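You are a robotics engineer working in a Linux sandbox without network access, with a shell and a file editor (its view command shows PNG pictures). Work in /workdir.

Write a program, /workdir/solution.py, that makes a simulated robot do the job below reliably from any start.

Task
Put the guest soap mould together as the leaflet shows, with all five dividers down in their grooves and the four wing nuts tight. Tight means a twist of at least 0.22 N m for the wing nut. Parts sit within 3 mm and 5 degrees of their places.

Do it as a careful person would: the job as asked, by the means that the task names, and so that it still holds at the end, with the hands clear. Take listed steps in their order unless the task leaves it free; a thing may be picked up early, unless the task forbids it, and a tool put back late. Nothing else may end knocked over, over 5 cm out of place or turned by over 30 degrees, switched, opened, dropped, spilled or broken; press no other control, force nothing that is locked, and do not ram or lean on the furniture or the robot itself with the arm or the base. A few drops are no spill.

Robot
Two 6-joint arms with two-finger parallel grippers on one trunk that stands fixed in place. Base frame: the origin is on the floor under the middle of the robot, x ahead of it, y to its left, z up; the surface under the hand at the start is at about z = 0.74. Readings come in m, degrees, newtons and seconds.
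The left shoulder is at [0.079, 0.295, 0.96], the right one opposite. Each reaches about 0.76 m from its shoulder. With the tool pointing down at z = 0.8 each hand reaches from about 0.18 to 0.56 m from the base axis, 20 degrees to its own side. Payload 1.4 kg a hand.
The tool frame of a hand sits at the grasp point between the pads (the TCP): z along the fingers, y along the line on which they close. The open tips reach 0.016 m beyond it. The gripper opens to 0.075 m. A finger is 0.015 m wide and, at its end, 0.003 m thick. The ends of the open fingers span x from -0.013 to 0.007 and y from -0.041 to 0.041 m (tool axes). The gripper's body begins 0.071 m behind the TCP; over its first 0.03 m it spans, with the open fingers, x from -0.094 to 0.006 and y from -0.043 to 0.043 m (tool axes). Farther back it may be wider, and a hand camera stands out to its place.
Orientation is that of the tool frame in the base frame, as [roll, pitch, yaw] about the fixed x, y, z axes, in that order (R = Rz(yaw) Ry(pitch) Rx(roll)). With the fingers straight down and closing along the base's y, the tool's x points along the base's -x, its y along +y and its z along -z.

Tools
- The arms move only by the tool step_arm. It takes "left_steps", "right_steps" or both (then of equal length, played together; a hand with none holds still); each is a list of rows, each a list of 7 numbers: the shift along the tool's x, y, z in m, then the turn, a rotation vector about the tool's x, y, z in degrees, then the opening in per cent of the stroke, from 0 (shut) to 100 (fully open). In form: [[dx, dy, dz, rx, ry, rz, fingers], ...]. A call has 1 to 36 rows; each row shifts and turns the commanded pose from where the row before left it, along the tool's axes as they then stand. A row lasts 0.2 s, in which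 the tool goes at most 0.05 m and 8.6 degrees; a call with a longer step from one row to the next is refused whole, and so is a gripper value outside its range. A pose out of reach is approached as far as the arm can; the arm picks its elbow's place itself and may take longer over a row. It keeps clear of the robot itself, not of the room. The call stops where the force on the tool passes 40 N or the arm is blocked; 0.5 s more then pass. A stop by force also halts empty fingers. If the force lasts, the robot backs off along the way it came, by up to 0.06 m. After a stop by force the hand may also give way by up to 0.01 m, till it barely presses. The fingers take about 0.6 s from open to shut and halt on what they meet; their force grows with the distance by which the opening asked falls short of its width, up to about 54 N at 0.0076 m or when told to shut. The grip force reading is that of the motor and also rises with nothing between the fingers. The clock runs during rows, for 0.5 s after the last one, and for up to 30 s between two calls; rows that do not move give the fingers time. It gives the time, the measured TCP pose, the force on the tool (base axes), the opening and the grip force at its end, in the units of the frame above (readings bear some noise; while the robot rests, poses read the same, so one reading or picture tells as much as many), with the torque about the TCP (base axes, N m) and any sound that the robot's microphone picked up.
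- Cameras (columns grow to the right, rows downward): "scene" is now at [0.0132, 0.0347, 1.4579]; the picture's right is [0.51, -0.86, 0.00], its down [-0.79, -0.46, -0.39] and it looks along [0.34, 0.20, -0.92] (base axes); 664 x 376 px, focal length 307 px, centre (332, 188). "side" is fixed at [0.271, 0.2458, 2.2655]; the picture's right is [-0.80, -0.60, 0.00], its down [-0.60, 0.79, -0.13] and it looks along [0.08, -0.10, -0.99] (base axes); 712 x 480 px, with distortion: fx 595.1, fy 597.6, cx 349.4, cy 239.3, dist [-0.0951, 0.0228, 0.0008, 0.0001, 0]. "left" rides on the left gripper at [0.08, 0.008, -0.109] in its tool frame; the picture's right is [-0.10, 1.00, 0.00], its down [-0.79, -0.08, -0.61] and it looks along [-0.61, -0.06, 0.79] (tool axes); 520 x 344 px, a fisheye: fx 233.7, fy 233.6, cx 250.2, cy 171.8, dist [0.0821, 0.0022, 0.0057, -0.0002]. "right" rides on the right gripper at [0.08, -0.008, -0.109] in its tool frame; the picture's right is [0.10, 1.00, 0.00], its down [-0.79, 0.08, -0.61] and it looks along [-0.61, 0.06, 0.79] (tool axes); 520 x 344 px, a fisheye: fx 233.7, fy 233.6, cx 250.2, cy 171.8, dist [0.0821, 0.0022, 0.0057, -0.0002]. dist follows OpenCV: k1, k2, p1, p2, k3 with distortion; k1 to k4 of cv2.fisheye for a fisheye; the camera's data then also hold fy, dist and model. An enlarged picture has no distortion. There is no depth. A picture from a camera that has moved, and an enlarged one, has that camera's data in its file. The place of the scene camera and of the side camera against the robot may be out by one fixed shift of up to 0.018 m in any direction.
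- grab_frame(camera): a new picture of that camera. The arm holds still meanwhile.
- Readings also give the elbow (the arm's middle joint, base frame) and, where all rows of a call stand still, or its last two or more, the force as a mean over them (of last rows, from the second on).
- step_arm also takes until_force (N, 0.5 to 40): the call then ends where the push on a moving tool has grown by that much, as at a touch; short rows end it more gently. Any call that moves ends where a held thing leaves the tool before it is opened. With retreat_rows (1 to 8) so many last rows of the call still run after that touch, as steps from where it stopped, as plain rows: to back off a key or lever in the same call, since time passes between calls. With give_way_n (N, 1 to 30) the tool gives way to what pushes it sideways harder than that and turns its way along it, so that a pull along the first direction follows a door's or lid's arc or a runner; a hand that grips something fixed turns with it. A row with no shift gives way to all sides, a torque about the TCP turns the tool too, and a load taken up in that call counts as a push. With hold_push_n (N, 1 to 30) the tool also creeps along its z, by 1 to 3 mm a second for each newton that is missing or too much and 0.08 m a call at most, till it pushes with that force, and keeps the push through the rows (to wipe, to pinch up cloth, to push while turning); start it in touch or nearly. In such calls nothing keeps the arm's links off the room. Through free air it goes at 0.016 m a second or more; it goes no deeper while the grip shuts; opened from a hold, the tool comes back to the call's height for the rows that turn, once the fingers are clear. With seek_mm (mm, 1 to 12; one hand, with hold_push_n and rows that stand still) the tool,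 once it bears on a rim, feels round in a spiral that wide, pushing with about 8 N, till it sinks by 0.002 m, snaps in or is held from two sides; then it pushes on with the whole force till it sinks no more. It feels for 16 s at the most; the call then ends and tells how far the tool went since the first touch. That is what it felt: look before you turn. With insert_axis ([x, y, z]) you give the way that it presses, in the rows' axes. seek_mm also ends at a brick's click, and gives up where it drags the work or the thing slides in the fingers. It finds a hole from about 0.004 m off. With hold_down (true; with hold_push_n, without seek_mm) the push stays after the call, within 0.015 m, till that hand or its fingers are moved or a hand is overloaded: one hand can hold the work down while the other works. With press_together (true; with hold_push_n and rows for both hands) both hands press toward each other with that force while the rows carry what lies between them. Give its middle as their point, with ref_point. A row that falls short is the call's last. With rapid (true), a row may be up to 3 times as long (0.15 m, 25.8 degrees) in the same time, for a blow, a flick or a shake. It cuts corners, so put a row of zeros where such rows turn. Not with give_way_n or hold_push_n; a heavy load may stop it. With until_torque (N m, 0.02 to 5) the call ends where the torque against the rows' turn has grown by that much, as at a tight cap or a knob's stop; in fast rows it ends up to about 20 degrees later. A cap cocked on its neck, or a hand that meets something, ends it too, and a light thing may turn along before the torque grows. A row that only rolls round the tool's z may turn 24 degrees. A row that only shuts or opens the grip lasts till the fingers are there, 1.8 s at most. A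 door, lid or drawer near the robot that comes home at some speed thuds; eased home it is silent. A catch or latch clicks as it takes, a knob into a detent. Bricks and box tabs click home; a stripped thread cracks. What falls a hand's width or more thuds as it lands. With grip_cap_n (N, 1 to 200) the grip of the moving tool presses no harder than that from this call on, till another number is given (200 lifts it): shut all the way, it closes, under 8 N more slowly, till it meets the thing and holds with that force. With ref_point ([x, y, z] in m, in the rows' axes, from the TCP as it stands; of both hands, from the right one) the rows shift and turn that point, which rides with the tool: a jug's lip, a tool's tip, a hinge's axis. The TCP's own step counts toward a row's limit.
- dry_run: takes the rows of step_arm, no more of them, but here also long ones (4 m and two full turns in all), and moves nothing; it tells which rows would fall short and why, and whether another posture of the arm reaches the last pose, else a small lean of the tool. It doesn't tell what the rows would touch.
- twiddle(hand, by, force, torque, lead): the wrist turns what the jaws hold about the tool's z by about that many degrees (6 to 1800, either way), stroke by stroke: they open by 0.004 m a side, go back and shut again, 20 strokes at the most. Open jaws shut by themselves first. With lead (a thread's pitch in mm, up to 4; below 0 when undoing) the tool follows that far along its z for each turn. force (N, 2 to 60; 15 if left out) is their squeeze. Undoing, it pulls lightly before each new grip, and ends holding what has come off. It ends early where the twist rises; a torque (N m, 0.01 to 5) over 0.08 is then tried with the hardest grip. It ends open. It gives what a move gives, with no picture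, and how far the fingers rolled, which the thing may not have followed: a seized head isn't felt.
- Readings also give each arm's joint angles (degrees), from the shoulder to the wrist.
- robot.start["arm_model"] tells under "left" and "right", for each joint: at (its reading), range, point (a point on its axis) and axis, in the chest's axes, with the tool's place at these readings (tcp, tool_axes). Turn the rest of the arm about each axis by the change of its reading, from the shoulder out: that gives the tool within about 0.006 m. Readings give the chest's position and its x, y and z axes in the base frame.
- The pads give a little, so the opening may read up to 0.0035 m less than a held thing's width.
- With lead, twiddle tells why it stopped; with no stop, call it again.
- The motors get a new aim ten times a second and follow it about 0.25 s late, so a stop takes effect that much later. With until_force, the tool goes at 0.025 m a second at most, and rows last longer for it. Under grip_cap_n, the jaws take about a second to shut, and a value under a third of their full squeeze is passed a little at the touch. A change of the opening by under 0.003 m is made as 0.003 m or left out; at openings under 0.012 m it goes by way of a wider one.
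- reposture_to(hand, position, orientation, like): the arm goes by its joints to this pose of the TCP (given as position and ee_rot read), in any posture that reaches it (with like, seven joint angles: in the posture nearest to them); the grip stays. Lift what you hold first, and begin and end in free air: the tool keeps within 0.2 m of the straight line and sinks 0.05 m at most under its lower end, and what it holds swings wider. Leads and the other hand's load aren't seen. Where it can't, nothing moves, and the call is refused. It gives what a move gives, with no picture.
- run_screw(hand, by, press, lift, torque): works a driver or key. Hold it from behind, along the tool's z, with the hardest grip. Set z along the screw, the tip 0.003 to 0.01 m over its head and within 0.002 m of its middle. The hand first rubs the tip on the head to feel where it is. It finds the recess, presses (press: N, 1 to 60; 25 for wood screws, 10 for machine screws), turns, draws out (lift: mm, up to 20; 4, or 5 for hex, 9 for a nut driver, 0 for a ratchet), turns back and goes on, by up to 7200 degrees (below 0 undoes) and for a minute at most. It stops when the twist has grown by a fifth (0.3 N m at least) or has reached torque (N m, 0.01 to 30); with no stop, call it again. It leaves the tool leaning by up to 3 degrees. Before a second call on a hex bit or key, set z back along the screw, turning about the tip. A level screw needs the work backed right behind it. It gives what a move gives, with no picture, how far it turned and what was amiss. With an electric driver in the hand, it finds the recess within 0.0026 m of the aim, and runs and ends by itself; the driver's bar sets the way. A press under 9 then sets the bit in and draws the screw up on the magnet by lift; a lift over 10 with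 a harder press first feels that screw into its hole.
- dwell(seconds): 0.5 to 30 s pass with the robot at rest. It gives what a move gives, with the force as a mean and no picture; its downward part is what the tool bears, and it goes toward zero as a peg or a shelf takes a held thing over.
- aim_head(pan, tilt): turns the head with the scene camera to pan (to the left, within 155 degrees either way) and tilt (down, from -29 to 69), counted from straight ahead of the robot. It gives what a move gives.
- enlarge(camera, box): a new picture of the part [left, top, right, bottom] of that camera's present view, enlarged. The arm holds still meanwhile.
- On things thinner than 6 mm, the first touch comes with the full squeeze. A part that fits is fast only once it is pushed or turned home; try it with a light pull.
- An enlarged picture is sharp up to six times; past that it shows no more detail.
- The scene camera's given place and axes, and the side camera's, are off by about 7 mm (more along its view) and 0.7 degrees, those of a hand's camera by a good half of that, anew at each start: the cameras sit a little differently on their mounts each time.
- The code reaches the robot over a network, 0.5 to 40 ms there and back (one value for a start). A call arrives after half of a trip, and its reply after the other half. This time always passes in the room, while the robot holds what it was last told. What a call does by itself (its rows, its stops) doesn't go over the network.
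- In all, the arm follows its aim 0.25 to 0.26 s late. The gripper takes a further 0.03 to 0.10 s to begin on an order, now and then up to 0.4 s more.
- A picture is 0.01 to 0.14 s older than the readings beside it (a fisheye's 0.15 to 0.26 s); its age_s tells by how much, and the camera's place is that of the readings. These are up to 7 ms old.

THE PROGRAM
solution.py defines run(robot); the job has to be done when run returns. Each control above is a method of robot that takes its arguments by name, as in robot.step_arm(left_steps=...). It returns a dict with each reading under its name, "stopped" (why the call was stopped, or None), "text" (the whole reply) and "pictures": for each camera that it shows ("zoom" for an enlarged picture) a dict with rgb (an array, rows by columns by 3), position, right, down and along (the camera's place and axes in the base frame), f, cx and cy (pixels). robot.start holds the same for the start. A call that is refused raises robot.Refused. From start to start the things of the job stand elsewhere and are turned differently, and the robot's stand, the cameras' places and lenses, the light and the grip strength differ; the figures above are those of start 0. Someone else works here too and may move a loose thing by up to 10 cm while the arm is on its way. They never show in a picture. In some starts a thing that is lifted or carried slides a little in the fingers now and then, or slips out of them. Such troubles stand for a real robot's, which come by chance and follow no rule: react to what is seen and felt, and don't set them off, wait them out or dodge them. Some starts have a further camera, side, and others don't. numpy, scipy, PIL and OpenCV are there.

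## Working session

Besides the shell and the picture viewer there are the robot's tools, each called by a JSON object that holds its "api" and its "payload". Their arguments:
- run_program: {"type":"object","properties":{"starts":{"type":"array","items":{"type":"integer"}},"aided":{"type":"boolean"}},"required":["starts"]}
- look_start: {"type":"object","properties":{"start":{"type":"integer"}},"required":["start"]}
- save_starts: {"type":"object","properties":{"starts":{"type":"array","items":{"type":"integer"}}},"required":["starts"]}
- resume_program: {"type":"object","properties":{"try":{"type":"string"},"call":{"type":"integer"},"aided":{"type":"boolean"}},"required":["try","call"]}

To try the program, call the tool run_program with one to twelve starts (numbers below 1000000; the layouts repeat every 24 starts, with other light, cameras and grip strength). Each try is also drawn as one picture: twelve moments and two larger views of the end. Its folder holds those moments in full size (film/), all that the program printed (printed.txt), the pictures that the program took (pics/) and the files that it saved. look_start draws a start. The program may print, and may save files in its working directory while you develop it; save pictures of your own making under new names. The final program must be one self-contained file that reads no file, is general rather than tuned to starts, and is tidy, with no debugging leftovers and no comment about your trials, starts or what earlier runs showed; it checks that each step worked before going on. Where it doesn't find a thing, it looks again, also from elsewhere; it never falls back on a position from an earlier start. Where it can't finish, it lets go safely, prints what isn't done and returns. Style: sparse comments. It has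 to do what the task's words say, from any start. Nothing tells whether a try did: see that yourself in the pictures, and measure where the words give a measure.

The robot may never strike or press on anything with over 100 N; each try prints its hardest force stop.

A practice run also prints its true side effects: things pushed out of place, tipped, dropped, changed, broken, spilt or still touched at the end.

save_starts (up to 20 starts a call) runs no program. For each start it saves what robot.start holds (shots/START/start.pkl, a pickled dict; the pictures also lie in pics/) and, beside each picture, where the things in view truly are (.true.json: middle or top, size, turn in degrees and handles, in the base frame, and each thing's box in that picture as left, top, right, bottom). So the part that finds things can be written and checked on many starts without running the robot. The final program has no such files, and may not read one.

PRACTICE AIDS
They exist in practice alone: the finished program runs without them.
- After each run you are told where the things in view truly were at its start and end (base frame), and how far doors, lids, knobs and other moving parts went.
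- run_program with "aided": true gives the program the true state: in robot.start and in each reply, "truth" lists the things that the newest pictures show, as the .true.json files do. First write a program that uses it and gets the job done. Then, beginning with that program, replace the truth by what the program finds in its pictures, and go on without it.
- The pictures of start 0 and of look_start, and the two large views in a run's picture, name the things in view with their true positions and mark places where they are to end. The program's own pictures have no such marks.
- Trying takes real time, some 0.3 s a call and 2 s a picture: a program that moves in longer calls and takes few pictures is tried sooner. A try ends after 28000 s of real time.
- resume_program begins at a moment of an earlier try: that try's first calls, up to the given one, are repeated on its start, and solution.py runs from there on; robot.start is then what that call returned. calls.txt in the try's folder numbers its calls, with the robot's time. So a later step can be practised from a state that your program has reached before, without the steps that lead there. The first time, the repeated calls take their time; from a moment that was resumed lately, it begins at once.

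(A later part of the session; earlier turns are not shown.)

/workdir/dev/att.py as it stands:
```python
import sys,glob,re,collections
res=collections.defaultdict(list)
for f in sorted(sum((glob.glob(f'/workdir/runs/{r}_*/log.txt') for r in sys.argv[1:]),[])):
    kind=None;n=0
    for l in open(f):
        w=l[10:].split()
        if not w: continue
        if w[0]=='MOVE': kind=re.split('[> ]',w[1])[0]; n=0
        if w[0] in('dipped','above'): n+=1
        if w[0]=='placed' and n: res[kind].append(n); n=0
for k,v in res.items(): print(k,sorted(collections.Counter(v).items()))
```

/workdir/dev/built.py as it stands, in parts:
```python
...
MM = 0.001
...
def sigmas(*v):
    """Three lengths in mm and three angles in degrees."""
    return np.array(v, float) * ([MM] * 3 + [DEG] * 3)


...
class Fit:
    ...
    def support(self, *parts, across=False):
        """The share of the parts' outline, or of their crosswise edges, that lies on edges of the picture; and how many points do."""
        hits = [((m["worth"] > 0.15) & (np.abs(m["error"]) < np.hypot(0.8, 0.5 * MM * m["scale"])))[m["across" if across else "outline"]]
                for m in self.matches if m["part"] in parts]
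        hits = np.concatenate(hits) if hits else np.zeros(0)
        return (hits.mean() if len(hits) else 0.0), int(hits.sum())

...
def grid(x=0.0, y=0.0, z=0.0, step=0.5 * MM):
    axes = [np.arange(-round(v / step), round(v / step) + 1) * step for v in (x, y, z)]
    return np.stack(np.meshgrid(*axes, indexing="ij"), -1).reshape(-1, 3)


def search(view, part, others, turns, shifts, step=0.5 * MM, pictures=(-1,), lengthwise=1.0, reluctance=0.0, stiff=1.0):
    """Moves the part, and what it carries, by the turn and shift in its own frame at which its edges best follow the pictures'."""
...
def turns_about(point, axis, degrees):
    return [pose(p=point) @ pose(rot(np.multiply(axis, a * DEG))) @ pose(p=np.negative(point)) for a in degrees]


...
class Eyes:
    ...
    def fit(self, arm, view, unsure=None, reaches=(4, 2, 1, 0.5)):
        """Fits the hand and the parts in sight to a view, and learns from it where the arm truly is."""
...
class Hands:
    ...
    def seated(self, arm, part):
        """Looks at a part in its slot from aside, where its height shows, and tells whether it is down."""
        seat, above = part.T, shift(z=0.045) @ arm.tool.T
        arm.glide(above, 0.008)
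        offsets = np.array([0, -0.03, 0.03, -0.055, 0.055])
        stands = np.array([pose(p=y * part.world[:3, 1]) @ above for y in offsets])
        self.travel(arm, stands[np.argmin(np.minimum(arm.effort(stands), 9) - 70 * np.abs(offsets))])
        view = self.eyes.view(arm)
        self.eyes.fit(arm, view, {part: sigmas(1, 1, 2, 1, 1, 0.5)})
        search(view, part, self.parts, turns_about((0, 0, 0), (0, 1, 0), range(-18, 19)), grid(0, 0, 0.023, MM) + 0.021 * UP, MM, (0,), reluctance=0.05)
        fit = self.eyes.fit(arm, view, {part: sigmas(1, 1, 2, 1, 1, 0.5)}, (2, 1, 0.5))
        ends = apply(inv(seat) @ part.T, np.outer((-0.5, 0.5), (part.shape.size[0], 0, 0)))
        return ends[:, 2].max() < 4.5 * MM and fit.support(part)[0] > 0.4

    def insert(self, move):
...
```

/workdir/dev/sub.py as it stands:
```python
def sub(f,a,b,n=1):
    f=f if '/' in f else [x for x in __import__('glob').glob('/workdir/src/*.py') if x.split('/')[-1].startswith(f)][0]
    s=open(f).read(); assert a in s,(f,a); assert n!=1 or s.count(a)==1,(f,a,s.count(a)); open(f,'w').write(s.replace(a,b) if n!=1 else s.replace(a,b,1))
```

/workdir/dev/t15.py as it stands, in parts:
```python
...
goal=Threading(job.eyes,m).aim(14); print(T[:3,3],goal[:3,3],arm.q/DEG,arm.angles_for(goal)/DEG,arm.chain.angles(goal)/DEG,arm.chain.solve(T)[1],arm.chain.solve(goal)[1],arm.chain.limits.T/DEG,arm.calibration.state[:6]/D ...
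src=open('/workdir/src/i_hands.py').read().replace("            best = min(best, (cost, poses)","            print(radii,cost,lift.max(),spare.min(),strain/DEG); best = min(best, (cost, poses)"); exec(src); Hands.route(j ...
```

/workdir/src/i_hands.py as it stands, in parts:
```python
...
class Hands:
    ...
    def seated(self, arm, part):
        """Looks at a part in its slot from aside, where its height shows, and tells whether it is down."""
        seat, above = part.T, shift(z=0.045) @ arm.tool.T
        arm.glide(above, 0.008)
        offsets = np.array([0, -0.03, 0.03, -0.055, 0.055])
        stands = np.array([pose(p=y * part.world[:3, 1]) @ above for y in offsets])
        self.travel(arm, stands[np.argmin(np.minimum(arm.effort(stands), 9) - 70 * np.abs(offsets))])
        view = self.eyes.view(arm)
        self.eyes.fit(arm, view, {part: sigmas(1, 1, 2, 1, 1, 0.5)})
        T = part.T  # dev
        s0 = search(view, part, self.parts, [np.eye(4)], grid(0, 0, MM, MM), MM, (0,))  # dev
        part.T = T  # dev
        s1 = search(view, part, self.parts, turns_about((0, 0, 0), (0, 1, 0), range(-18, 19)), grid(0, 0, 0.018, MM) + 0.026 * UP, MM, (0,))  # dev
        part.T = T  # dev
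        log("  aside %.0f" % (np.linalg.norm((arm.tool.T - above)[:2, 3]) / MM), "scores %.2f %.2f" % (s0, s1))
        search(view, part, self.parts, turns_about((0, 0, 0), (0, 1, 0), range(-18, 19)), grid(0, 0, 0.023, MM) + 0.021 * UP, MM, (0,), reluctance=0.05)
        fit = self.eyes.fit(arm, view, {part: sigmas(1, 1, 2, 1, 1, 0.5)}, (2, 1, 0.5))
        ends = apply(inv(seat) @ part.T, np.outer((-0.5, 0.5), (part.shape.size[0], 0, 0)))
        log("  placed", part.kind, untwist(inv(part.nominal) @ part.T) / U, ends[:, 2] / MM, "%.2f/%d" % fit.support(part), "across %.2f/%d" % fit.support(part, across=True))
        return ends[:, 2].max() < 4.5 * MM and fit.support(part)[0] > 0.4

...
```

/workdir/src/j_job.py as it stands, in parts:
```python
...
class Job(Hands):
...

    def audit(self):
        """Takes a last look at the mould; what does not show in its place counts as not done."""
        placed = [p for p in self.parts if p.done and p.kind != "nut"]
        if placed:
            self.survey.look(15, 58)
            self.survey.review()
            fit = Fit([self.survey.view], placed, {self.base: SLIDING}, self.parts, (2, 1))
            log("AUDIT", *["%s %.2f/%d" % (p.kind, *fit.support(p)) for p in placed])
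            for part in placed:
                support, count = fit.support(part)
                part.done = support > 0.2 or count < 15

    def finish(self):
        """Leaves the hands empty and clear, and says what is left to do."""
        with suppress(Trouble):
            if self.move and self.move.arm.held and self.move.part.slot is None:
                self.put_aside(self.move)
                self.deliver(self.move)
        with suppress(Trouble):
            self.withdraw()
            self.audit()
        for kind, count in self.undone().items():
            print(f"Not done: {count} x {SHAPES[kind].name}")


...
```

{"api": "run_program", "payload": {"starts": [96,104,109,110], "aided": true}}

```text
start 96: the program ran to its end; ended at 1018 s after 495 calls; force stops 0; side effects: none; picture: runs/040_start96/film.png
truly, at the start (base frame, m): mould base middle [0.442, 0.121, 0.783], turned -95.0 degrees; long mould wall middle [0.577, 0.408, 0.761], turned 26.0 degrees; short mould wall middle [0.306, 0.439, 0.761], turned -172.0 degrees; clamp bar middle [0.252, 0.156, 0.747], turned -87.0 degrees; long mould wall middle [0.32, 0.311, 0.761], turned 173.0 degrees; short mould wall middle [0.288, 0.5, 0.761], turned 3.0 degrees; clamp bar middle [0.307, 0.13, 0.747], turned -89.0 degrees; long divider middle [0.501, -0.039, 0.771], turned -1.0 degrees; long divider middle [0.5, -0.074, 0.771], turned -1.0 degrees; short divider middle [0.5, -0.109, 0.771], turned -1.0 degrees; short divider middle [0.499, -0.144, 0.771], turned -1.0 degrees; short divider middle [0.499, -0.179, 0.771], turned -1.0 degrees; wing nut middle [0.361, -0.067, 0.749], turned 155.0 degrees; wing nut middle [0.355, -0.139, 0.749], turned -99.0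 degrees; wing nut middle [0.581, 0.019, 0.749], turned -132.0 degrees; wing nut middle [0.294, -0.086, 0.749], turned -4.0 degrees
truly, at the end (base frame, m): mould base middle [0.356, 0.101, 0.783], turned -75.0 degrees; long mould wall middle [0.287, 0.081, 0.781], turned -75.0 degrees; short mould wall middle [0.334, 0.188, 0.781], turned -165.0 degrees; clamp bar middle [0.385, -0.003, 0.809], turned -164.0 degrees; long mould wall middle [0.427, 0.119, 0.781], turned 105.0 degrees; short mould wall middle [0.381, 0.012, 0.781], turned 15.0 degrees; clamp bar middle [0.328, 0.204, 0.809], turned 15.0 degrees; long divider middle [0.378, 0.106, 0.785], turned 105.0 degrees; long divider middle [0.336, 0.095, 0.785], turned 105.0 degrees; short divider middle [0.346, 0.142, 0.785], turned 15.0 degrees; short divider middle [0.368, 0.059, 0.785], turned 16.0 degrees; short divider middle [0.357, 0.1, 0.785], turned 16.0 degrees; wing nut middle [0.361, -0.067, 0.749], turned 155.0 degrees; wing nut middle [0.355, -0.139, 0.749], turned -99.0 degrees; wing nut middle [0.581, 0.019, 0.749], turned -132.0 degrees; wing nut middle [0.294, -0.086, 0.749], turned -4.0 degrees
Not done: 4 x wing nut

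start 104: the program ran to its end; ended at 1160 s after 558 calls; force stops 0; side effects: none; picture: runs/040_start104/film.png
truly, at the start (base frame, m): mould base middle [0.576, 0.012, 0.783], turned -88.0 degrees; long mould wall middle [0.554, 0.212, 0.761], turned -179.0 degrees; short mould wall middle [0.342, 0.342, 0.761], turned -81.0 degrees; clamp bar middle [0.348, 0.036, 0.747], turned -88.0 degrees; long mould wall middle [0.538, 0.265, 0.761], turned 180.0 degrees; short mould wall middle [0.52, 0.366, 0.761], turned -117.0 degrees; clamp bar middle [0.428, 0.02, 0.747], turned -88.0 degrees; long divider middle [0.578, -0.149, 0.771], turned 2.0 degrees; long divider middle [0.579, -0.184, 0.771], turned 2.0 degrees; short divider middle [0.581, -0.219, 0.771], turned 2.0 degrees; short divider middle [0.582, -0.254, 0.771], turned 2.0 degrees; short divider middle [0.584, -0.289, 0.771], turned 2.0 degrees; wing nut middle [0.354, -0.263, 0.749], turned -68.0 degrees; wing nut middle [0.427, -0.261, 0.749], turned 31.0 degrees; wing nut middle [0.459, -0.158, 0.749], turned -93.0 degrees; wing nut middle [0.351, -0.15, 0.749], turned -91.0 degrees
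truly, at the end (base frame, m): mould base middle [0.401, 0.033, 0.783], turned -87.0 degrees; long mould wall middle [0.474, 0.037, 0.781], turned 93.0 degrees; short mould wall middle [0.407, -0.058, 0.781], turned 3.0 degrees; clamp bar middle [0.406, -0.075, 0.809], turned -177.0 degrees; long mould wall middle [0.329, 0.029, 0.781], turned -87.0 degrees; short mould wall middle [0.397, 0.123, 0.781], turned -177.0 degrees; clamp bar middle [0.395, 0.14, 0.809], turned 3.0 degrees; long divider middle [0.423, 0.034, 0.785], turned 93.0 degrees; long divider middle [0.38, 0.031, 0.785], turned 93.0 degrees; short divider middle [0.399, 0.076, 0.785], turned 3.0 degrees; short divider middle [0.401, 0.033, 0.785], turned 3.0 degrees; short divider middle [0.404, -0.011, 0.785], turned 3.0 degrees; wing nut middle [0.354, -0.263, 0.749], turned -68.0 degrees; wing nut middle [0.427, -0.261, 0.749], turned 31.0 degrees; wing nut middle [0.459, -0.158, 0.749], turned -93.0 degrees; wing nut middle [0.351, -0.15, 0.749], turned -91.0 degrees
Not done: 4 x wing nut

start 109: the program ran to its end; ended at 1272 s after 611 calls; force stops 0; side effects: none; picture: runs/040_start109/film.png
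truly, at the start (base frame, m): mould base middle [0.53, 0.192, 0.783], turned -94.0 degrees; long mould wall middle [0.498, 0.362, 0.761], turned -174.0 degrees; short mould wall middle [0.544, 0.429, 0.761], turned -6.0 degrees; clamp bar middle [0.291, 0.169, 0.747], turned -88.0 degrees; long mould wall middle [0.636, 0.479, 0.761], turned 175.0 degrees; short mould wall middle [0.386, 0.52, 0.761], turned 7.0 degrees; clamp bar middle [0.355, 0.206, 0.747], turned -81.0 degrees; long divider middle [0.498, 0.008, 0.771], turned 2.0 degrees; long divider middle [0.499, -0.027, 0.771], turned 2.0 degrees; short divider middle [0.501, -0.062, 0.771], turned 2.0 degrees; short divider middle [0.502, -0.097, 0.771], turned 2.0 degrees; short divider middle [0.504, -0.131, 0.771], turned 2.0 degrees; wing nut middle [0.27, -0.033, 0.749], turned -148.0 degrees; wing nut middle [0.382, 0.092, 0.749], turned -1.0 degrees; wing nut middle [0.281, 0.031, 0.749], turned -29.0 degrees; wing nut middle [0.386, -0.089, 0.749], turned -180.0 degrees
truly, at the end (base frame, m): mould base middle [0.365, 0.172, 0.783], turned -94.0 degrees; long mould wall middle [0.293, 0.176, 0.781], turned -94.0 degrees; short mould wall middle [0.36, 0.081, 0.781], turned -3.0 degrees; clamp bar middle [0.371, 0.28, 0.809], turned -4.0 degrees; long mould wall middle [0.438, 0.167, 0.781], turned 86.0 degrees; short mould wall middle [0.372, 0.262, 0.781], turned 177.0 degrees; clamp bar middle [0.359, 0.063, 0.809], turned -4.0 degrees; long divider middle [0.387, 0.17, 0.785], turned -94.0 degrees; long divider middle [0.344, 0.173, 0.785], turned -94.0 degrees; short divider middle [0.368, 0.215, 0.785], turned -3.0 degrees; short divider middle [0.366, 0.172, 0.785], turned -4.0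 degrees; short divider middle [0.363, 0.129, 0.785], turned -3.0 degrees; wing nut middle [0.27, -0.033, 0.749], turned -148.0 degrees; wing nut middle [0.354, 0.408, 0.749], turned -59.0 degrees; wing nut middle [0.351, -0.145, 0.749], turned 149.0 degrees; wing nut middle [0.386, -0.089, 0.749], turned -180.0 degrees
Not done: 4 x wing nut

start 110: the program ran to its end; ended at 1227 s after 570 calls; force stops 0; side effects: none; picture: runs/040_start110/film.png
truly, at the start (base frame, m): mould base middle [0.525, 0.015, 0.783], turned -93.0 degrees; long mould wall middle [0.481, 0.188, 0.761], turned -177.0 degrees; short mould wall middle [0.451, 0.427, 0.761], turned 34.0 degrees; clamp bar middle [0.293, -0.014, 0.747], turned -88.0 degrees; long mould wall middle [0.388, 0.28, 0.761], turned 11.0 degrees; short mould wall middle [0.632, 0.334, 0.761], turned 33.0 degrees; clamp bar middle [0.387, 0.041, 0.747], turned -88.0 degrees; long divider middle [0.537, -0.167, 0.771], turned -14.0 degrees; long divider middle [0.528, -0.201, 0.771], turned -14.0 degrees; short divider middle [0.52, -0.235, 0.771], turned -14.0 degrees; short divider middle [0.512, -0.269, 0.771], turned -14.0 degrees; short divider middle [0.504, -0.303, 0.771], turned -14.0 degrees; wing nut middle [0.341, -0.287, 0.749], turned -177.0 degrees; wing nut middle [0.291, -0.178, 0.749], turned 58.0 degrees; wing nut middle [0.315, -0.232, 0.749], turned -178.0 degrees; wing nut middle [0.344, -0.165, 0.749], turned 3.0 degrees
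truly, at the end (base frame, m): mould base middle [0.442, 0.012, 0.783], turned -94.0 degrees; long mould wall middle [0.514, 0.006, 0.781], turned 86.0 degrees; short mould wall middle [0.449, 0.103, 0.781], turned 175.0 degrees; clamp bar middle [0.435, -0.096, 0.809], turned 176.0 degrees; long mould wall middle [0.37, 0.018, 0.781], turned -94.0 degrees; short mould wall middle [0.436, -0.079, 0.781], turned -5.0 degrees; clamp bar middle [0.45, 0.12, 0.809], turned -4.0 degrees; long divider middle [0.421, 0.014, 0.785], turned 86.0 degrees; long divider middle [0.464, 0.01, 0.785], turned 86.0 degrees; short divider middle [0.44, -0.031, 0.785], turned -4.0 degrees; short divider middle [0.443, 0.012, 0.785], turned -4.0 degrees; short divider middle [0.445, 0.055, 0.785], turned -5.0 degrees; wing nut middle [0.341, -0.287, 0.749], turned -177.0 degrees; wing nut middle [0.291, -0.178, 0.749], turned 58.0 degrees; wing nut middle [0.315, -0.232, 0.749], turned -178.0 degrees; wing nut middle [0.344, -0.165, 0.749], turned 3.0 degrees
Not done: 4 x wing nut
```

```bash
cd /workdir; python3 dev/att.py 040; grep -h AUDIT runs/040_*/log.txt | cut -c1-250; for s in 96 104 109 110; do echo == $s; grep -E "MOVE (short|bar)|INJECT|TROUBLE|SLID|ledge|TRUE-model short|set down|placed (short|bar)|END|aside|sound" runs/040_start$s/log.txt | cut -c1-150 | awk '/MOVE short>/{f=1} f' | grep -v "aside .. scores 0.[6-9]"; done
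```

```text
long [(1, 8)]
short [(1, 8)]
yellow [(1, 8)]
blue [(1, 10), (2, 2)]
bar [(1, 8)]
1482  558 AUDIT long 0.74/87 long 0.93/168 short 0.27/14 short 0.47/22 bar 1.00/131 bar 0.27/25 yellow 0.83/85 yellow 0.81/83 blue 0.94/99 blue 0.71/76 blue 0.60/58
1662  611 AUDIT long 0.83/130 long 0.87/153 short 0.74/42 short 0.66/25 bar 0.97/144 bar 0.20/21 yellow 0.92/78 yellow 0.94/76 blue 0.52/41 blue 0.70/52 blue 0.00/0
1587  570 AUDIT long 0.97/179 long 0.74/76 short 0.33/17 short 0.51/26 bar 1.00/98 bar 0.98/110 yellow 0.82/84 yellow 0.87/90 blue 0.79/67 blue 0.85/76 blue 0.63/65
1333  495 AUDIT long 0.94/170 long 0.80/128 short 0.28/15 short 0.36/21 bar 0.97/143 bar 0.85/99 yellow 0.77/72 yellow 0.80/75 blue 0.71/60 blue 0.59/63 blue 0.88/83
== 96
 636  201 MOVE short>1 l c0.3 dx-12 l-10
 663  214   TRUE-model short before [0.  0.3 1.7 1.8 2.1 5.  5. ] after [-0.2  0.1  1.4  1.5  1.7  5.   5.1]
 694  226   placed short [-0.44  0.7   0.98  0.15 -0.35  0.05] [0.57 1.39] 0.88/80 across 0.68/17
 694  226 MOVE short>0 l c1.6 dx-12 l0
 722  239   TRUE-model short before [ 0.9 -0.2  1.9  2.1  2.2  5.   4.7] after [0.2 0.1 1.3 0.7 2.3 5.  4. ]
 756  251   placed short [ 1.01  0.09 -0.35 -0.01  0.23 -0.1 ] [-0.08 -0.62] 0.62/44 across 0.63/55
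 795  267   SLID [  4.42  -0.   -14.01   0.   -16.     0.  ]
 805  271   on ledge [ 0.63 -0.99  1.47 -0.1  -0.06 -0.08] [-0.8  0.   4.5]
 821  281   SLID [  3.13   0.   -16.72  -0.   -10.    -0.  ]
 856  293   aside 55 scores 0.55 0.45
1155  408   on ledge [ 0.92  0.89  1.99 -0.01  0.06 -0.05] [-1.  -0.4  0.3]
1213  430 MOVE bar>0 r c0.1 dx0 l-10
1257  454   placed bar [-0.54  0.61  0.49 -0.94 -0.4   0.02] [-0.12  1.09] 0.86/80 across 1.00/9
1257  454 MOVE bar>1 l c1.3 dx0 l-18
1319  482   placed bar [ 0.89  0.47 -0.41  0.24  0.17  0.12] [-0.15 -0.67] 0.60/54 across 0.62/5
1333  495 END {'nut': 4}
== 104
 775  240 MOVE short>1 l c0.0 dx12 l-10
 803  254   TRUE-model short before [0.4 0.1 1.  1.4 0.7 5.  5.4] after [ 0.9  0.2  0.5  1.2 -0.1  5.   5.7]
 832  266   placed short [ 0.25  0.23 -0.13  0.24 -0.25 -0.07] [-0.42  0.16] 0.95/41 across 0.81/21
 833  266 MOVE short>0 l c0.3 dx12 l-18
 859  279   TRUE-model short before [-1.2 -0.3  0.8 -0.   0.6  5.   5.3] after [-1.1 -0.4  1.2  1.   0.2  5.   6. ]
 890  291   placed short [ 0.05  0.32  1.   -0.04  0.57  0.23] [1.68 0.33] 0.68/65 across 0.53/47
 927  307   SLID [ -1.05  -0.   -11.2    0.     4.    -0.  ]
 936  310   on ledge [-0.32  0.94 -0.3  -0.07 -0.02  0.18] [0.5 0.4 1. ]
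 951  320   SLID [ -0.   0. -13.   0.   0.   0.]
1015  347   SLID [-1.11 -0.   -6.05  0.    2.   -0.  ]
1024  350   on ledge [-0.88  0.58  1.69  0.1  -0.01  0.  ] [1.7 0.9 4.6]
1038  360   SLID [ -2.21   0.   -10.27  -0.     4.     0.  ]
1102  388   SLID [-1.75 -0.   -7.93 -0.    4.   -0.  ]
1110  391   on ledge [-0.28  1.06 -1.81  0.02 -0.19 -0.  ] [-1.2 -0.5  1.9]
1122  401   SLID [ -2.61   0.   -12.28  -0.     4.     0.  ]
1190  429   SLID [-2.64 -0.   -5.24 -0.    4.   -0.  ]
1198  432   on ledge [-0.1  -0.46  0.4  -0.05 -0.16  0.14] [-0.8  0.3  0.6]
1285  470   SLID [-2.59 -0.   -5.27  0.    4.   -0.  ]
1294  473   on ledge [ 0.55  0.58 -0.49 -0.01  0.02 -0.02] [ 1.2 -0.1  1. ]
1361  496 MOVE bar>0 r c0.1 dx0 l-10
1410  520   placed bar [-1.18  0.27  0.04 -0.45 -0.55 -0.29] [-0.8   0.87] 0.89/85 across 0.94/16
1411  520 MOVE bar>1 l c0.1 dx0 l-10
1466  545   placed bar [ 0.54  2.01 -2.2   0.34  0.1   0.23] [-2.05 -2.35] 0.83/86 across 0.92/22
1482  558 END {'nut': 4}
== 109
 902  297 MOVE short>0 l c0.0 dx12 l-10
 917  307 INJECT offset 7 6 [-3.8  -1.34 -7.28  0.22  5.41 -0.01]
 930  311   SLID [ 1.86  0.   -5.54  0.   -6.    0.  ]
 931  311   TRUE-model short before [ -0.4  -0.7  -5.2   0.7 -10.1   1.    5.1] after [ 2.4 -1.  -3.9 -0.5 -6.6  1.   3. ]
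 946  315   SLID [ 1.39  0.    1.75  0.   -4.    0.  ]
 947  315   TRUE-model short before [ 2.7  0.5 -3.6 -7.4  0.1  4.   0.6] after [ 1.7  0.7 -3.  -4.2 -1.8  4.   2.5]
 953  318 set down [-0.92  1.49  3.79  0.24  0.03  0.18]
 955  320 MOVE short>0 l c0.0 dx12 l-10
 979  333   TRUE-model short before [ 0.  -0.1  1.8  1.6  0.9  5.   5. ] after [-0.1 -0.1  1.6  1.3  0.6  5.   5. ]
1010  345   placed short [ 0.44 -1.6   0.05 -0.39  0.19 -0.05] [ 0.27 -0.18] 0.91/62 across 0.83/24
1010  345 MOVE short>1 l c0.4 dx12 l0
1026  355 INJECT offset 0 -9 [ 1.51 -1.03 -1.3   0.26 -8.82  0.02]
1036  359   SLID [ 3.09 -0.   -0.59 -0.   -8.   -0.  ]
1037  359   TRUE-model short before [  0.4   0.5  -1.6 -11.6   8.6  14.    5.1] after [ 2.2  0.4 -2.3 -8.7  4.8 14.   8. ]
1048  363   SLID [ 3.16  0.   -5.45 -0.   -6.   -0.  ]
1049  363   TRUE-model short before [ 2.3 -0.8 -2.4 -8.8  4.1  6.   0.5] after [-0.1 -0.5 -1.9 -3.2 -0.7  6.   4.9]
1053  366 set down [-0.2   0.16  3.26 -0.    0.05 -0.02]
1056  368 MOVE short>1 l c0.0 dx12 l-10
1075  381   TRUE-model short before [0.9 0.3 1.5 1.6 1.3 5.  5.3] after [1.  0.3 1.4 2.  0.7 5.  5.7]
1103  393   placed short [ 0.09  1.   -0.54 -0.1  -0.34 -0.06] [-0.94 -0.14] 0.85/39 across 0.70/19
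1549  549 MOVE bar>0 l c0.1 dx0 l-10
1597  574   placed bar [-0.69  0.4   0.15 -0.28  0.04  0.18] [0.22 0.08] 0.93/53 across 0.71/17
1598  574 MOVE bar>1 l c0.1 dx0 l-10
1649  598   placed bar [ 0.6   1.94 -1.37  0.44  1.16 -0.3 ] [ 0.37 -3.11] 0.77/82 across 0.88/22
1662  611 END {'nut': 4}
== 110
 653  186 MOVE short>0 l c0.7 dx12 l-26
 668  196 INJECT offset 0 10 [-4.22 -2.99 -0.49  0.45  9.16 -0.09]
 683  200   SLID [  1.75   0.   -14.47   0.     6.     0.  ]
 685  200   TRUE-model short before [ 5.9 -0.2  7.7  6.   7.   5.   5.2] after [ 0.2 -0.6  7.2  7.5  5.6  5.   6.5]
 701  204   TRUE-model short before [-1.2  0.5  7.  -5.  19.4 11.   0.7] after [-1.9  0.8  7.1 -5.2 19.8 11.   0.5]
 705  207 set down [ 0.6  -1.09  2.9  -0.14 -0.2  -0.05]
 708  209 MOVE short>0 l c0.7 dx12 l-26
 735  222   TRUE-model short before [-0.7 -0.2  0.9  0.   0.8  5.   5.3] after [-0.6 -0.2  0.5 -0.5  0.4  5.   5.2]
 767  231   TRUE-model short before [-0.3 -0.3 -0.2 -1.1  0.7  6.   5.2] after [-0.2 -0.4 -0.  -0.3  0.1  6.   5.9]
 785  235   TRUE-model short before [-0.1 -0.2  0.2 -0.6  0.   0.   0.4] after [-0.2 -0.2  0.3 -0.5  0.2  0.   0.4]
 789  238 set down [ 0.45  1.36 -0.14  0.38 -0.02 -0.05]
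 793  240 MOVE short>1 l c0.1 dx0 l-10
 808  250 INJECT offset 10 0 [ -2.03  -1.59 -11.99   0.39   0.05  -0.25]
 818  254   SLID [ -1.   0. -13.   0.   0.   0.]
 819  254   TRUE-model short before [  0.6  -0.6 -10.4 -10.5 -11.4   5.    5.1] after [ -1.5   0.3  -9.5 -10.9  -9.5   5.    4.1]
 831  258   TRUE-model short before [ -2.1   0.3 -10.4 -10.4 -10.    1.    0.4] after [-1.8  0.2 -9.2 -8.5 -9.5  1.   0.8]
 840  263 set down [-4.56  1.29  7.6   0.4   1.15  0.07]
 843  265 MOVE short>1 l c0.0 dx12 l-10
 864  278   TRUE-model short before [1.3 0.1 0.9 0.1 0.6 6.  5.4] after [0.7 0.2 1.1 0.9 0.2 6.  5.9]
 894  290   placed short [ 0.07  0.83 -0.42  0.13  0.13 -0.1 ] [-0.27 -0.57] 0.82/37 across 0.62/13
 895  290 MOVE short>0 l c0.7 dx12 l-26
 921  303   TRUE-model short before [-0.7 -0.4  0.4  0.6  0.4  5.   5.2] after [-0.9 -0.6  0.1  0.3 -0.1  5.   5.3]
 951  311   SLID [ 0.68 -0.   -5.08 -0.    4.   -0.  ]
 952  311   TRUE-model short before [-0.4 -0.2 -0.3 -1.8  2.1  7.   5.6] after [-0.3 -0.2 -0.2 -0.1  0.6  7.   7. ]
 965  315   TRUE-model short before [-1.1  0.5  0.7  0.3  1.3  1.   0.4] after [-1.4  0.4  1.1  1.2  1.3  1.   0.8]
 970  318 set down [ 0.43 -0.64 -0.99  0.09  0.14  0.  ]
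 972  320 MOVE short>0 l c1.2 dx12 l-18
 996  334   TRUE-model short before [-0.4  0.3  1.5  1.3  1.6  5.   5. ] after [-0.6  0.3  0.9  0.9  0.7  5.   5.3]
1028  345   placed short [ 0.44 -0.51  1.4  -0.05  0.25  0.21] [1.7  1.11] 0.76/74 across 0.69/63
1300  455   on ledge [ 0.83  1.27  1.56  0.2  -0.09  0.08] [ 0.7 -0.4  1.7]
1457  507 MOVE bar>1 l c0.1 dx0 l-10
1512  532   placed bar [-0.53  2.04 -2.74  0.7   0.27  0.08] [-2.33 -3.14] 0.91/90 across 0.70/16
1513  532 MOVE bar>0 r c0.7 dx0 l-10
1573  557   placed bar [ 0.42  0.14 -0.16 -0.54 -0.05 -0.01] [-0.24 -0.08] 0.76/72 across 0.67/14
1587  570 END {'nut': 4}
```

```bash
cd /workdir && grep -h -A1 "placed \(bar\|long\)" runs/040_*/log.txt | grep -v "^--" | cut -c11-120 | head -40; python3 - <<'EOF'
exec(open('/workdir/dev/sub.py').read())
s=open('/workdir/src/j_job.py').read()
a=s.index('    def audit(self):'); b=s.index('    def finish(self):')
s=s[:a]+s[b:]; s=s.replace('            self.audit()\n',''); open('/workdir/src/j_job.py','w').write(s)
EOF
sed -n '/^class Fit/,/def support/p' src/c_vision.py
```

```text
  placed long [-0.07 -1.52  0.49 -0.42  0.14 -0.24] [0.79 0.19] 0.78/142 across 0.55/72
  TRUE-placed [-0.8  1.5  0.5  1.   0.1  0.   0.4]
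  placed long [-0.29 -0.46  0.33 -0.58 -0.15 -0.05] [0.02 0.64] 0.94/136 across 0.71/24
  TRUE-placed [0.6 0.3 0.7 1.  0.  0.  0.7]
  placed bar [-1.18  0.27  0.04 -0.45 -0.55 -0.29] [-0.8   0.87] 0.89/85 across 0.94/16
  TRUE-placed [ 0.6 -0.1  0.5  1.7 -0.1  0.   0.7]
  placed bar [ 0.54  2.01 -2.2   0.34  0.1   0.23] [-2.05 -2.35] 0.83/86 across 0.92/22
  TRUE-placed [-0.2 -0.8  2.7  3.4  3.1  0.   0.4]
  placed long [ 0.82 -0.26 -0.07  0.    0.32 -0.01] [ 0.61 -0.75] 0.63/88 across 0.46/53
  TRUE-placed [0.1 0.4 1.1 1.8 0.4 0.  0.3]
  placed long [-1.05 -0.15 -0.41 -0.81 -0.   -0.14] [-0.41 -0.4 ] 0.87/90 across 0.72/50
  TRUE-placed [ 1.1 -0.1  1.4  1.6  1.1  0.   0.8]
  placed bar [-0.69  0.4   0.15 -0.28  0.04  0.18] [0.22 0.08] 0.93/53 across 0.71/17
  TRUE-placed [-0.9  0.4  0.4  0.5  0.3  0.   0.1]
  placed bar [ 0.6   1.94 -1.37  0.44  1.16 -0.3 ] [ 0.37 -3.11] 0.77/82 across 0.88/22
  TRUE-placed [ 0.8 -1.7  1.9  4.6  0.9  0.   1.3]
  placed long [-0.39  0.65  0.54 -0.46 -0.05 -0.2 ] [0.43 0.65] 0.95/126 across 0.76/25
  TRUE-placed [ 1.4 -0.7  0.5  0.7  0.5  0.   0.3]
  placed long [-0.28 -0.38  0.4  -0.18 -0.02 -0.01] [0.36 0.44] 0.74/140 across 0.58/85
  TRUE-placed [-0.7  0.3  0.6  0.6  0.5  0.   0.2]
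  placed bar [-0.53  2.04 -2.74  0.7   0.27  0.08] [-2.33 -3.14] 0.91/90 across 0.70/16
  TRUE-placed [ 0.  -1.9  3.3  4.7  3.4  0.   0.9]
  placed bar [ 0.42  0.14 -0.16 -0.54 -0.05 -0.01] [-0.24 -0.08] 0.76/72 across 0.67/14
  TRUE-placed [ 0.1 -0.1  0.7  1.   0.6  0.   0.7]
  placed long [-0.46 -0.17 -0.84 -0.63 -0.21 -0.07] [-1.29 -0.4 ] 0.97/84 across 0.72/26
  TRUE-placed [-0.4 -1.1  1.8  2.4  1.5  0.   0.6]
  placed long [ 0.53  0.04  0.03 -0.5   0.   -0.12] [0.04 0.02] 0.96/130 across 0.82/27
  TRUE-placed [0.9 0.1 1.  1.3 0.5 0.  0.6]
  placed bar [-0.54  0.61  0.49 -0.94 -0.4   0.02] [-0.12  1.09] 0.86/80 across 1.00/9
  TRUE-placed [ 1.7 -0.4 -0.   1.  -1.2  0.   1.4]
  placed bar [ 0.89  0.47 -0.41  0.24  0.17  0.12] [-0.15 -0.67] 0.60/54 across 0.62/5
  TRUE-placed [-0.5  1.1  0.9  2.4  1.3  0.   0.6]
class Fit:
    """Moves the loose nodes until the parts' edges lie on those in the views.

    `loose` maps a node to its sigmas or covariance, or to a pair of that and its expected pose.
    """

    def __init__(self, views, parts, loose, scenery=(), reaches=(4, 2, 1, 0.5)):
        self.nodes = list(loose)
        self.priors = [v if isinstance(v, tuple) else (v, n.T.copy()) for n, v in loose.items()]
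        others = list(parts) + [p for p in scenery if p not in parts]
        edges = None
        for i, reach in enumerate(reaches):
            if i % 2 == 0:
                edges = [(view, part, visible_edges(part, view, others)) for view in views for part in parts]
            self.matches = []
            for view, part, e in edges:
                for picture in view.pictures:
                    m = find_edges(picture, inv(view.camera.world) @ part.world, e, reach * MM)
                    if m is not None:
                        m.update(view=view, part=part, picture=picture, X=e["X"][m["index"]], rim=e["rim"][m["index"]],
                                 outline=(e["rim"] | (e["colour"] == GREY))[m["index"]], across=np.abs(e["along"][m["index"], 0]) < 0.99)
                        self.matches.append(m)
            for narrow in (1.0, 0.5, 0.3):
                self.step(reach * MM * narrow)

    def step(self, tolerance):
        n = 6 * len(self.nodes)
        H, g = np.zeros((n, n)), np.zeros(n)
        for m in self.matches:
            camera, picture = m["view"].camera, m["picture"]
            world = apply(m["part"].world, m["X"])
            X = apply(inv(camera.world), world)
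            uv = picture.project(X)
            error = np.sum((uv - m["uv"]) * m["normal"], 1)
            slope = np.stack([np.sum((picture.project(X + 1e-5 * e) - uv) * m["normal"], 1) / 1e-5 for e in np.eye(3)], 1)
            slope = slope @ camera.world[:3, :3].T
            noise = np.hypot(0.35, m["scale"] * np.where(m["rim"], 0.10, 0.25) * MM)
            weight = m["worth"] / (1 + (error / np.hypot(noise, tolerance * m["scale"])) ** 2) ** 2 / noise ** 2 / 6
            J = np.zeros((len(X), n))
            for sign, chain in ((1, m["part"].chain()), (-1, camera.chain())):
                for node in chain:
                    if node in self.nodes:
                        k = 6 * self.nodes.index(node)
                        local = slope @ node.world[:3, :3]
                        J[:, k:k + 6] += sign * np.hstack([local, np.cross(apply(inv(node.world), world), local)])
            H += J.T @ (J * weight[:, None])
            g += J.T @ (weight * error)
            m.update(error=error, J=J, weight=weight, slope=slope)
        for k, (node, (sigma, expected)) in enumerate(zip(self.nodes, self.priors)):
            k = slice(6 * k, 6 * k + 6)
            A = np.kron(np.eye(2), expected[:3, :3].T @ node.T[:3, :3])
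            W = A.T @ np.linalg.inv(sigma if sigma.ndim == 2 else np.diag(sigma ** 2 + 1e-12))
            H[k, k] += W @ A
            g[k] += W @ untwist(inv(expected) @ node.T)
        self.cov = np.linalg.inv(H)
        for node, d in zip(self.nodes, (-self.cov @ g).reshape(-1, 6)):
            node.T = node.T @ twist(d)

    def support(self, *parts, across=False):
```

```bash
cd /workdir && python3 - <<'EOF'
exec(open('/workdir/dev/sub.py').read())
s=open('/workdir/src/i_hands.py').read()
a=s.index('        T = part.T  # dev\n        s0'); b=s.index('        search(view, part, self.parts, turns_about((0, 0, 0), (0, 1, 0), range(-18, 19)), grid(0, 0, 0.023, MM)')
s=s[:a]+s[b:]
s=s.replace('''        return ends[:, 2].max() < 4.5 * MM and fit.support(part)[0] > 0.4
''','''        if ends[:, 2].max() > 4.5 * MM or fit.support(part)[0] < 0.4:
            return False
        part.T = seat
        self.eyes.fit(arm, view, {part: sigmas(1, 1, 0.2, 0.4, 0.1, 0.5)}, (2, 1, 0.5))
        return True
''')
open('/workdir/src/i_hands.py','w').write(s)
EOF
python3 dev/build.py; cat dev/build.py; cat src/i_nut.py; grep -n "#" dev/built.py | cut -c1-120
```

```text
never used: ['WHITE']
undefined: set() lines 2564 longest 155
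import glob,re,sys,ast
src=''.join(open(f).read() for f in sorted(glob.glob('/workdir/src/*.py')))
out=[]
for l in src.split('\n'):
    s=l.strip()
    if s.startswith(('log(','self.say(','checkpoint(')) or s.endswith('# dev'): continue
    out.append(l)
t='\n'.join(out)
t=re.sub(r'\n{3,}(?=    def |    @)','\n\n',t); t=re.sub(r'\n{4,}','\n\n\n',t).rstrip()+'\n'
tree=ast.parse(t)
for f in ast.walk(tree):
    if isinstance(f,ast.FunctionDef):
        st={n.id for n in ast.walk(f) if isinstance(n,ast.Name) and isinstance(n.ctx,ast.Store)}|{a.arg for a in f.args.args}
        ld={n.id for n in ast.walk(f) if isinstance(n,ast.Name) and isinstance(n.ctx,ast.Load)}
        u=st-ld-{'_','self'}
        if u: print('unused in',f.name,u)
names=[n.name for n in ast.walk(tree) if isinstance(n,(ast.FunctionDef,ast.ClassDef))]+[x.id for n in tree.body if isinstance(n,ast.Assign) for g in n.targets for x in ast.walk(g) if isinstance(x,ast.Name)]
print('never used:',[n for n in names if len(re.findall(r'\b%s\b'%n,t))<2])
import builtins
defined=set(names)|set(dir(builtins))|{(a.asname or a.name) for n in ast.walk(tree) if isinstance(n,(ast.Import,ast.ImportFrom)) for a in n.names}|{n.id for n in ast.walk(tree) if isinstance(n,ast.Name) and isinstance(n.ctx,ast.Store)}|{n.arg for n in ast.walk(tree) if isinstance(n,ast.arg)}|{n.name for n in ast.walk(tree) if isinstance(n,ast.ExceptHandler)}
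print('undefined:',{n.id for n in ast.walk(tree) if isinstance(n,ast.Name)}-defined, 'lines',t.count('\n'),'longest',max(map(len,t.split('\n'))))
open(sys.argv[1] if len(sys.argv)>1 else '/workdir/dev/built.py','w').write(t)


class Threading:
    """Starts a held nut on its stud and runs it down. Heights are in mm over the stud's tip, angles in degrees clockwise."""

    TIGHT, OPEN, SEATED = 0.42, 0.054, -ENTRY["nut"] / MM

    def __init__(self, eyes, move):
        self.eyes, self.arm, self.nut, self.base = eyes, move.arm, move.part, eyes.of("base")[0]
        self.stud, self.yaw = STUDS[move.slot], yaw_of(move.goal)
        self.grip = inv(GRASPS["nut"].poses[move.grasp])
        self.height = -4.5 if move.arm.held else self.place()[2]

    def aim(self, z, angle=0.0, aside=(0, 0), grip=None):
        tip = apply(self.base.world, self.stud) + np.r_[aside, z] * MM
        return flat(*tip[:2], self.yaw - angle * DEG, tip[2]) @ inv(self.nut.T if grip is None else grip)

    def place(self):
        return (self.nut.world[:3, 3] - apply(self.base.world, self.stud)) / MM

    def angle(self):
        return wrap(self.yaw - yaw_of(self.nut.world) - np.pi / 2) / DEG + 90

    def say(self, tag):  # dev
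        log("  ", tag, self.place(), "%.1f" % self.angle(), self.arm.force, self.arm.torque, self.arm.width)

    def sweep(self, z, start, end, step):
        return self.arm.track([self.aim(z, a) for a in np.linspace(start, end, 2 + int(abs(end - start) / step))[1:]])

    def start(self, attempt):
        """Feels for the stud's tip, makes half a turn, and tells by a light pull whether the thread has taken."""
        arm, press = self.arm, -7 - attempt % 3
        arm.glide(self.aim(4), 0.003)
        arm.settle(self.aim(4), sigmas(0.8, 0.8, 2, 1, 1, 1), 4)
        self.say("above")
        radii = np.r_[np.linspace(0.5, 2.5 + 0.6 * attempt, 18 + 4 * attempt), np.linspace(2, 0, 4)]
        spiral = [self.aim(press, 0, r * np.array([np.cos(0.8 * k), np.sin(0.8 * k)])) for k, r in enumerate(radii)]
        arm.run(arm.track(line(arm.tool.T, self.aim(press), 0.002) + spiral))
        self.say("spiral")
        arm.run(self.sweep(press - 2, 0, 180, 7.8))
        self.say("turned")
        before = self.place()[2]
        arm.run(arm.track([self.aim(before + z, 180) for z in (3, 7, 7)]))
        self.say("pulled")
        taken = self.place()[2] < before + 4.5
        if taken:
            arm.run(arm.track([self.aim(self.height, 180)] * 2))
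        else:
            arm.run(self.sweep(0, 180, 0, 7.8))
            arm.glide(self.aim(12), 0.004)
        return taken

    def seat(self, yaw):
        """Notes where the nut sits on its stud, turned so that the next stroke has most of its range ahead."""
        self.nut.parent, self.nut.T = self.base, flat(*self.stud[:2], yaw - yaw_of(self.base.world), STUD_TOP + self.height * MM)
        if not -20 < self.angle() <= 160:
            self.nut.T = self.nut.T @ turn(z=np.pi)
        self.nut.nominal = self.nut.T

    def around(self, above=0.0, ahead=0.0):
        """The fingertips reach down to the nut's foot, but stay clear of the bar."""
        return self.aim(max(self.height - 2.5, self.SEATED + 1.5) + above, self.angle() + ahead, grip=self.grip)

    def release(self):
        self.height = max(self.height - 0.5, self.SEATED)
        self.arm.held, self.arm.opening = None, self.OPEN
        self.seat(yaw_of(self.nut.world))

    def inspect(self):
        """Tells whether the nut is on its stud, and finds how it is turned. Its height shows only roughly."""
        view = self.eyes.view(self.arm, [self.nut.middle])
        self.eyes.fit(self.arm, view)
        shifts = grid(MM, MM, 7 * MM) + (-6 - self.height) * MM * UP
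        search(view, self.nut, self.eyes.parts, turns_about((0, 0, 0), UP, range(-90, 90, 5)), shifts, reluctance=0.02)
        fit = self.eyes.fit(self.arm, view, {self.nut: sigmas(0.3, 0.3, 1, 0.5, 0.5, 3)}, (1, 0.5))
        log("  placed nut", self.place(), untwist(inv(self.nut.nominal) @ self.nut.T) / U, "counted", self.height, "%.2f/%d" % fit.support(self.nut))
        self.height = max(min(self.height, self.place()[2]), self.SEATED)
        self.seat(yaw_of(self.nut.world))
        return fit.support(self.nut)[0] > 0.45

    def swing_back(self, look):
        arm, end = self.arm, self.angle()
        self.release()
        left = np.linspace(1, 0, 2 + int(abs(end - self.angle()) / 23))[1:]
        arc = [self.around(5 * min(4 * t, 1), t * (end - self.angle())) for t in left]
        arm.run([arm.chain.angles(arm.aim)] + arm.track(arc), rapid=True)
        arm.trim(self.around(), 0.3)
        if look:
            self.eyes.fit(arm, self.eyes.view(arm))
        e = arm.error(self.around())  # dev
        self.line_up()
        log("   back", e / U, arm.error(self.around()) / U)

    def line_up(self):
        within = sigmas(2.5, 2.5, np.interp(self.height, (self.SEATED + 1, self.SEATED + 4), (1.3, 2.5)), 2.5, 2.5, 4)
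        self.arm.settle(self.around(), within, 4)
        if np.any(np.abs(self.arm.error(self.around())) > 1.7 * within):
            raise Trouble("the fingers do not get round the wing nut on its stud")

    def stroke(self):
        """Grips the hub and turns it on by half a turn, slowly once the bar is near; tells whether it came tight."""
        arm, nut, z = self.arm, self.nut, self.height - 0.5
        nut.attach(arm.tool)
        nut.T[1, 3] = 0
        arm.held, arm.opening = nut, 0
        free = z > self.SEATED + 1.2
        path = [arm.chain.angles(arm.aim)] + self.sweep(z, self.angle(), 180, 23 if free else 7.8)
        stopped = arm.run(path, until_torque=0.33, rapid=free)
        self.say("stroke")
        if not 0.01 < arm.width < 0.017:
            raise Trouble("the fingers missed the hub of the wing nut")
        while stopped:
            start = self.angle()
            for extra in range(4, 25, 4):
                arm.run(arm.track([self.aim(z, start + extra)] * 3))
                self.say("  extra %d" % extra)
                if arm.torque[2] > self.TIGHT:
                    arm.run([arm.q] * 2)
                    return True
            stopped = self.angle() < 170 and arm.run(self.sweep(z, self.angle(), 180, 7.8), until_torque=0.33)
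        return False
32:# ---------------------------------------------------------------- geometry
105:# ---------------------------------------------------------------- shapes
315:# ---------------------------------------------------------------- pictures
317:# Hues as (log red/green, log blue/green), counted from the table's hue: class, two ends of a line, spread.
408:# ---------------------------------------------------------------- model fitting
712:# ---------------------------------------------------------------- kinematics
769:# ---------------------------------------------------------------- arms
996:# ---------------------------------------------------------------- looking
1113:# ---------------------------------------------------------------- the view from the head
1393:# ---------------------------------------------------------------- planning
1802:# ---------------------------------------------------------------- handling
2417:# ---------------------------------------------------------------- the job
```

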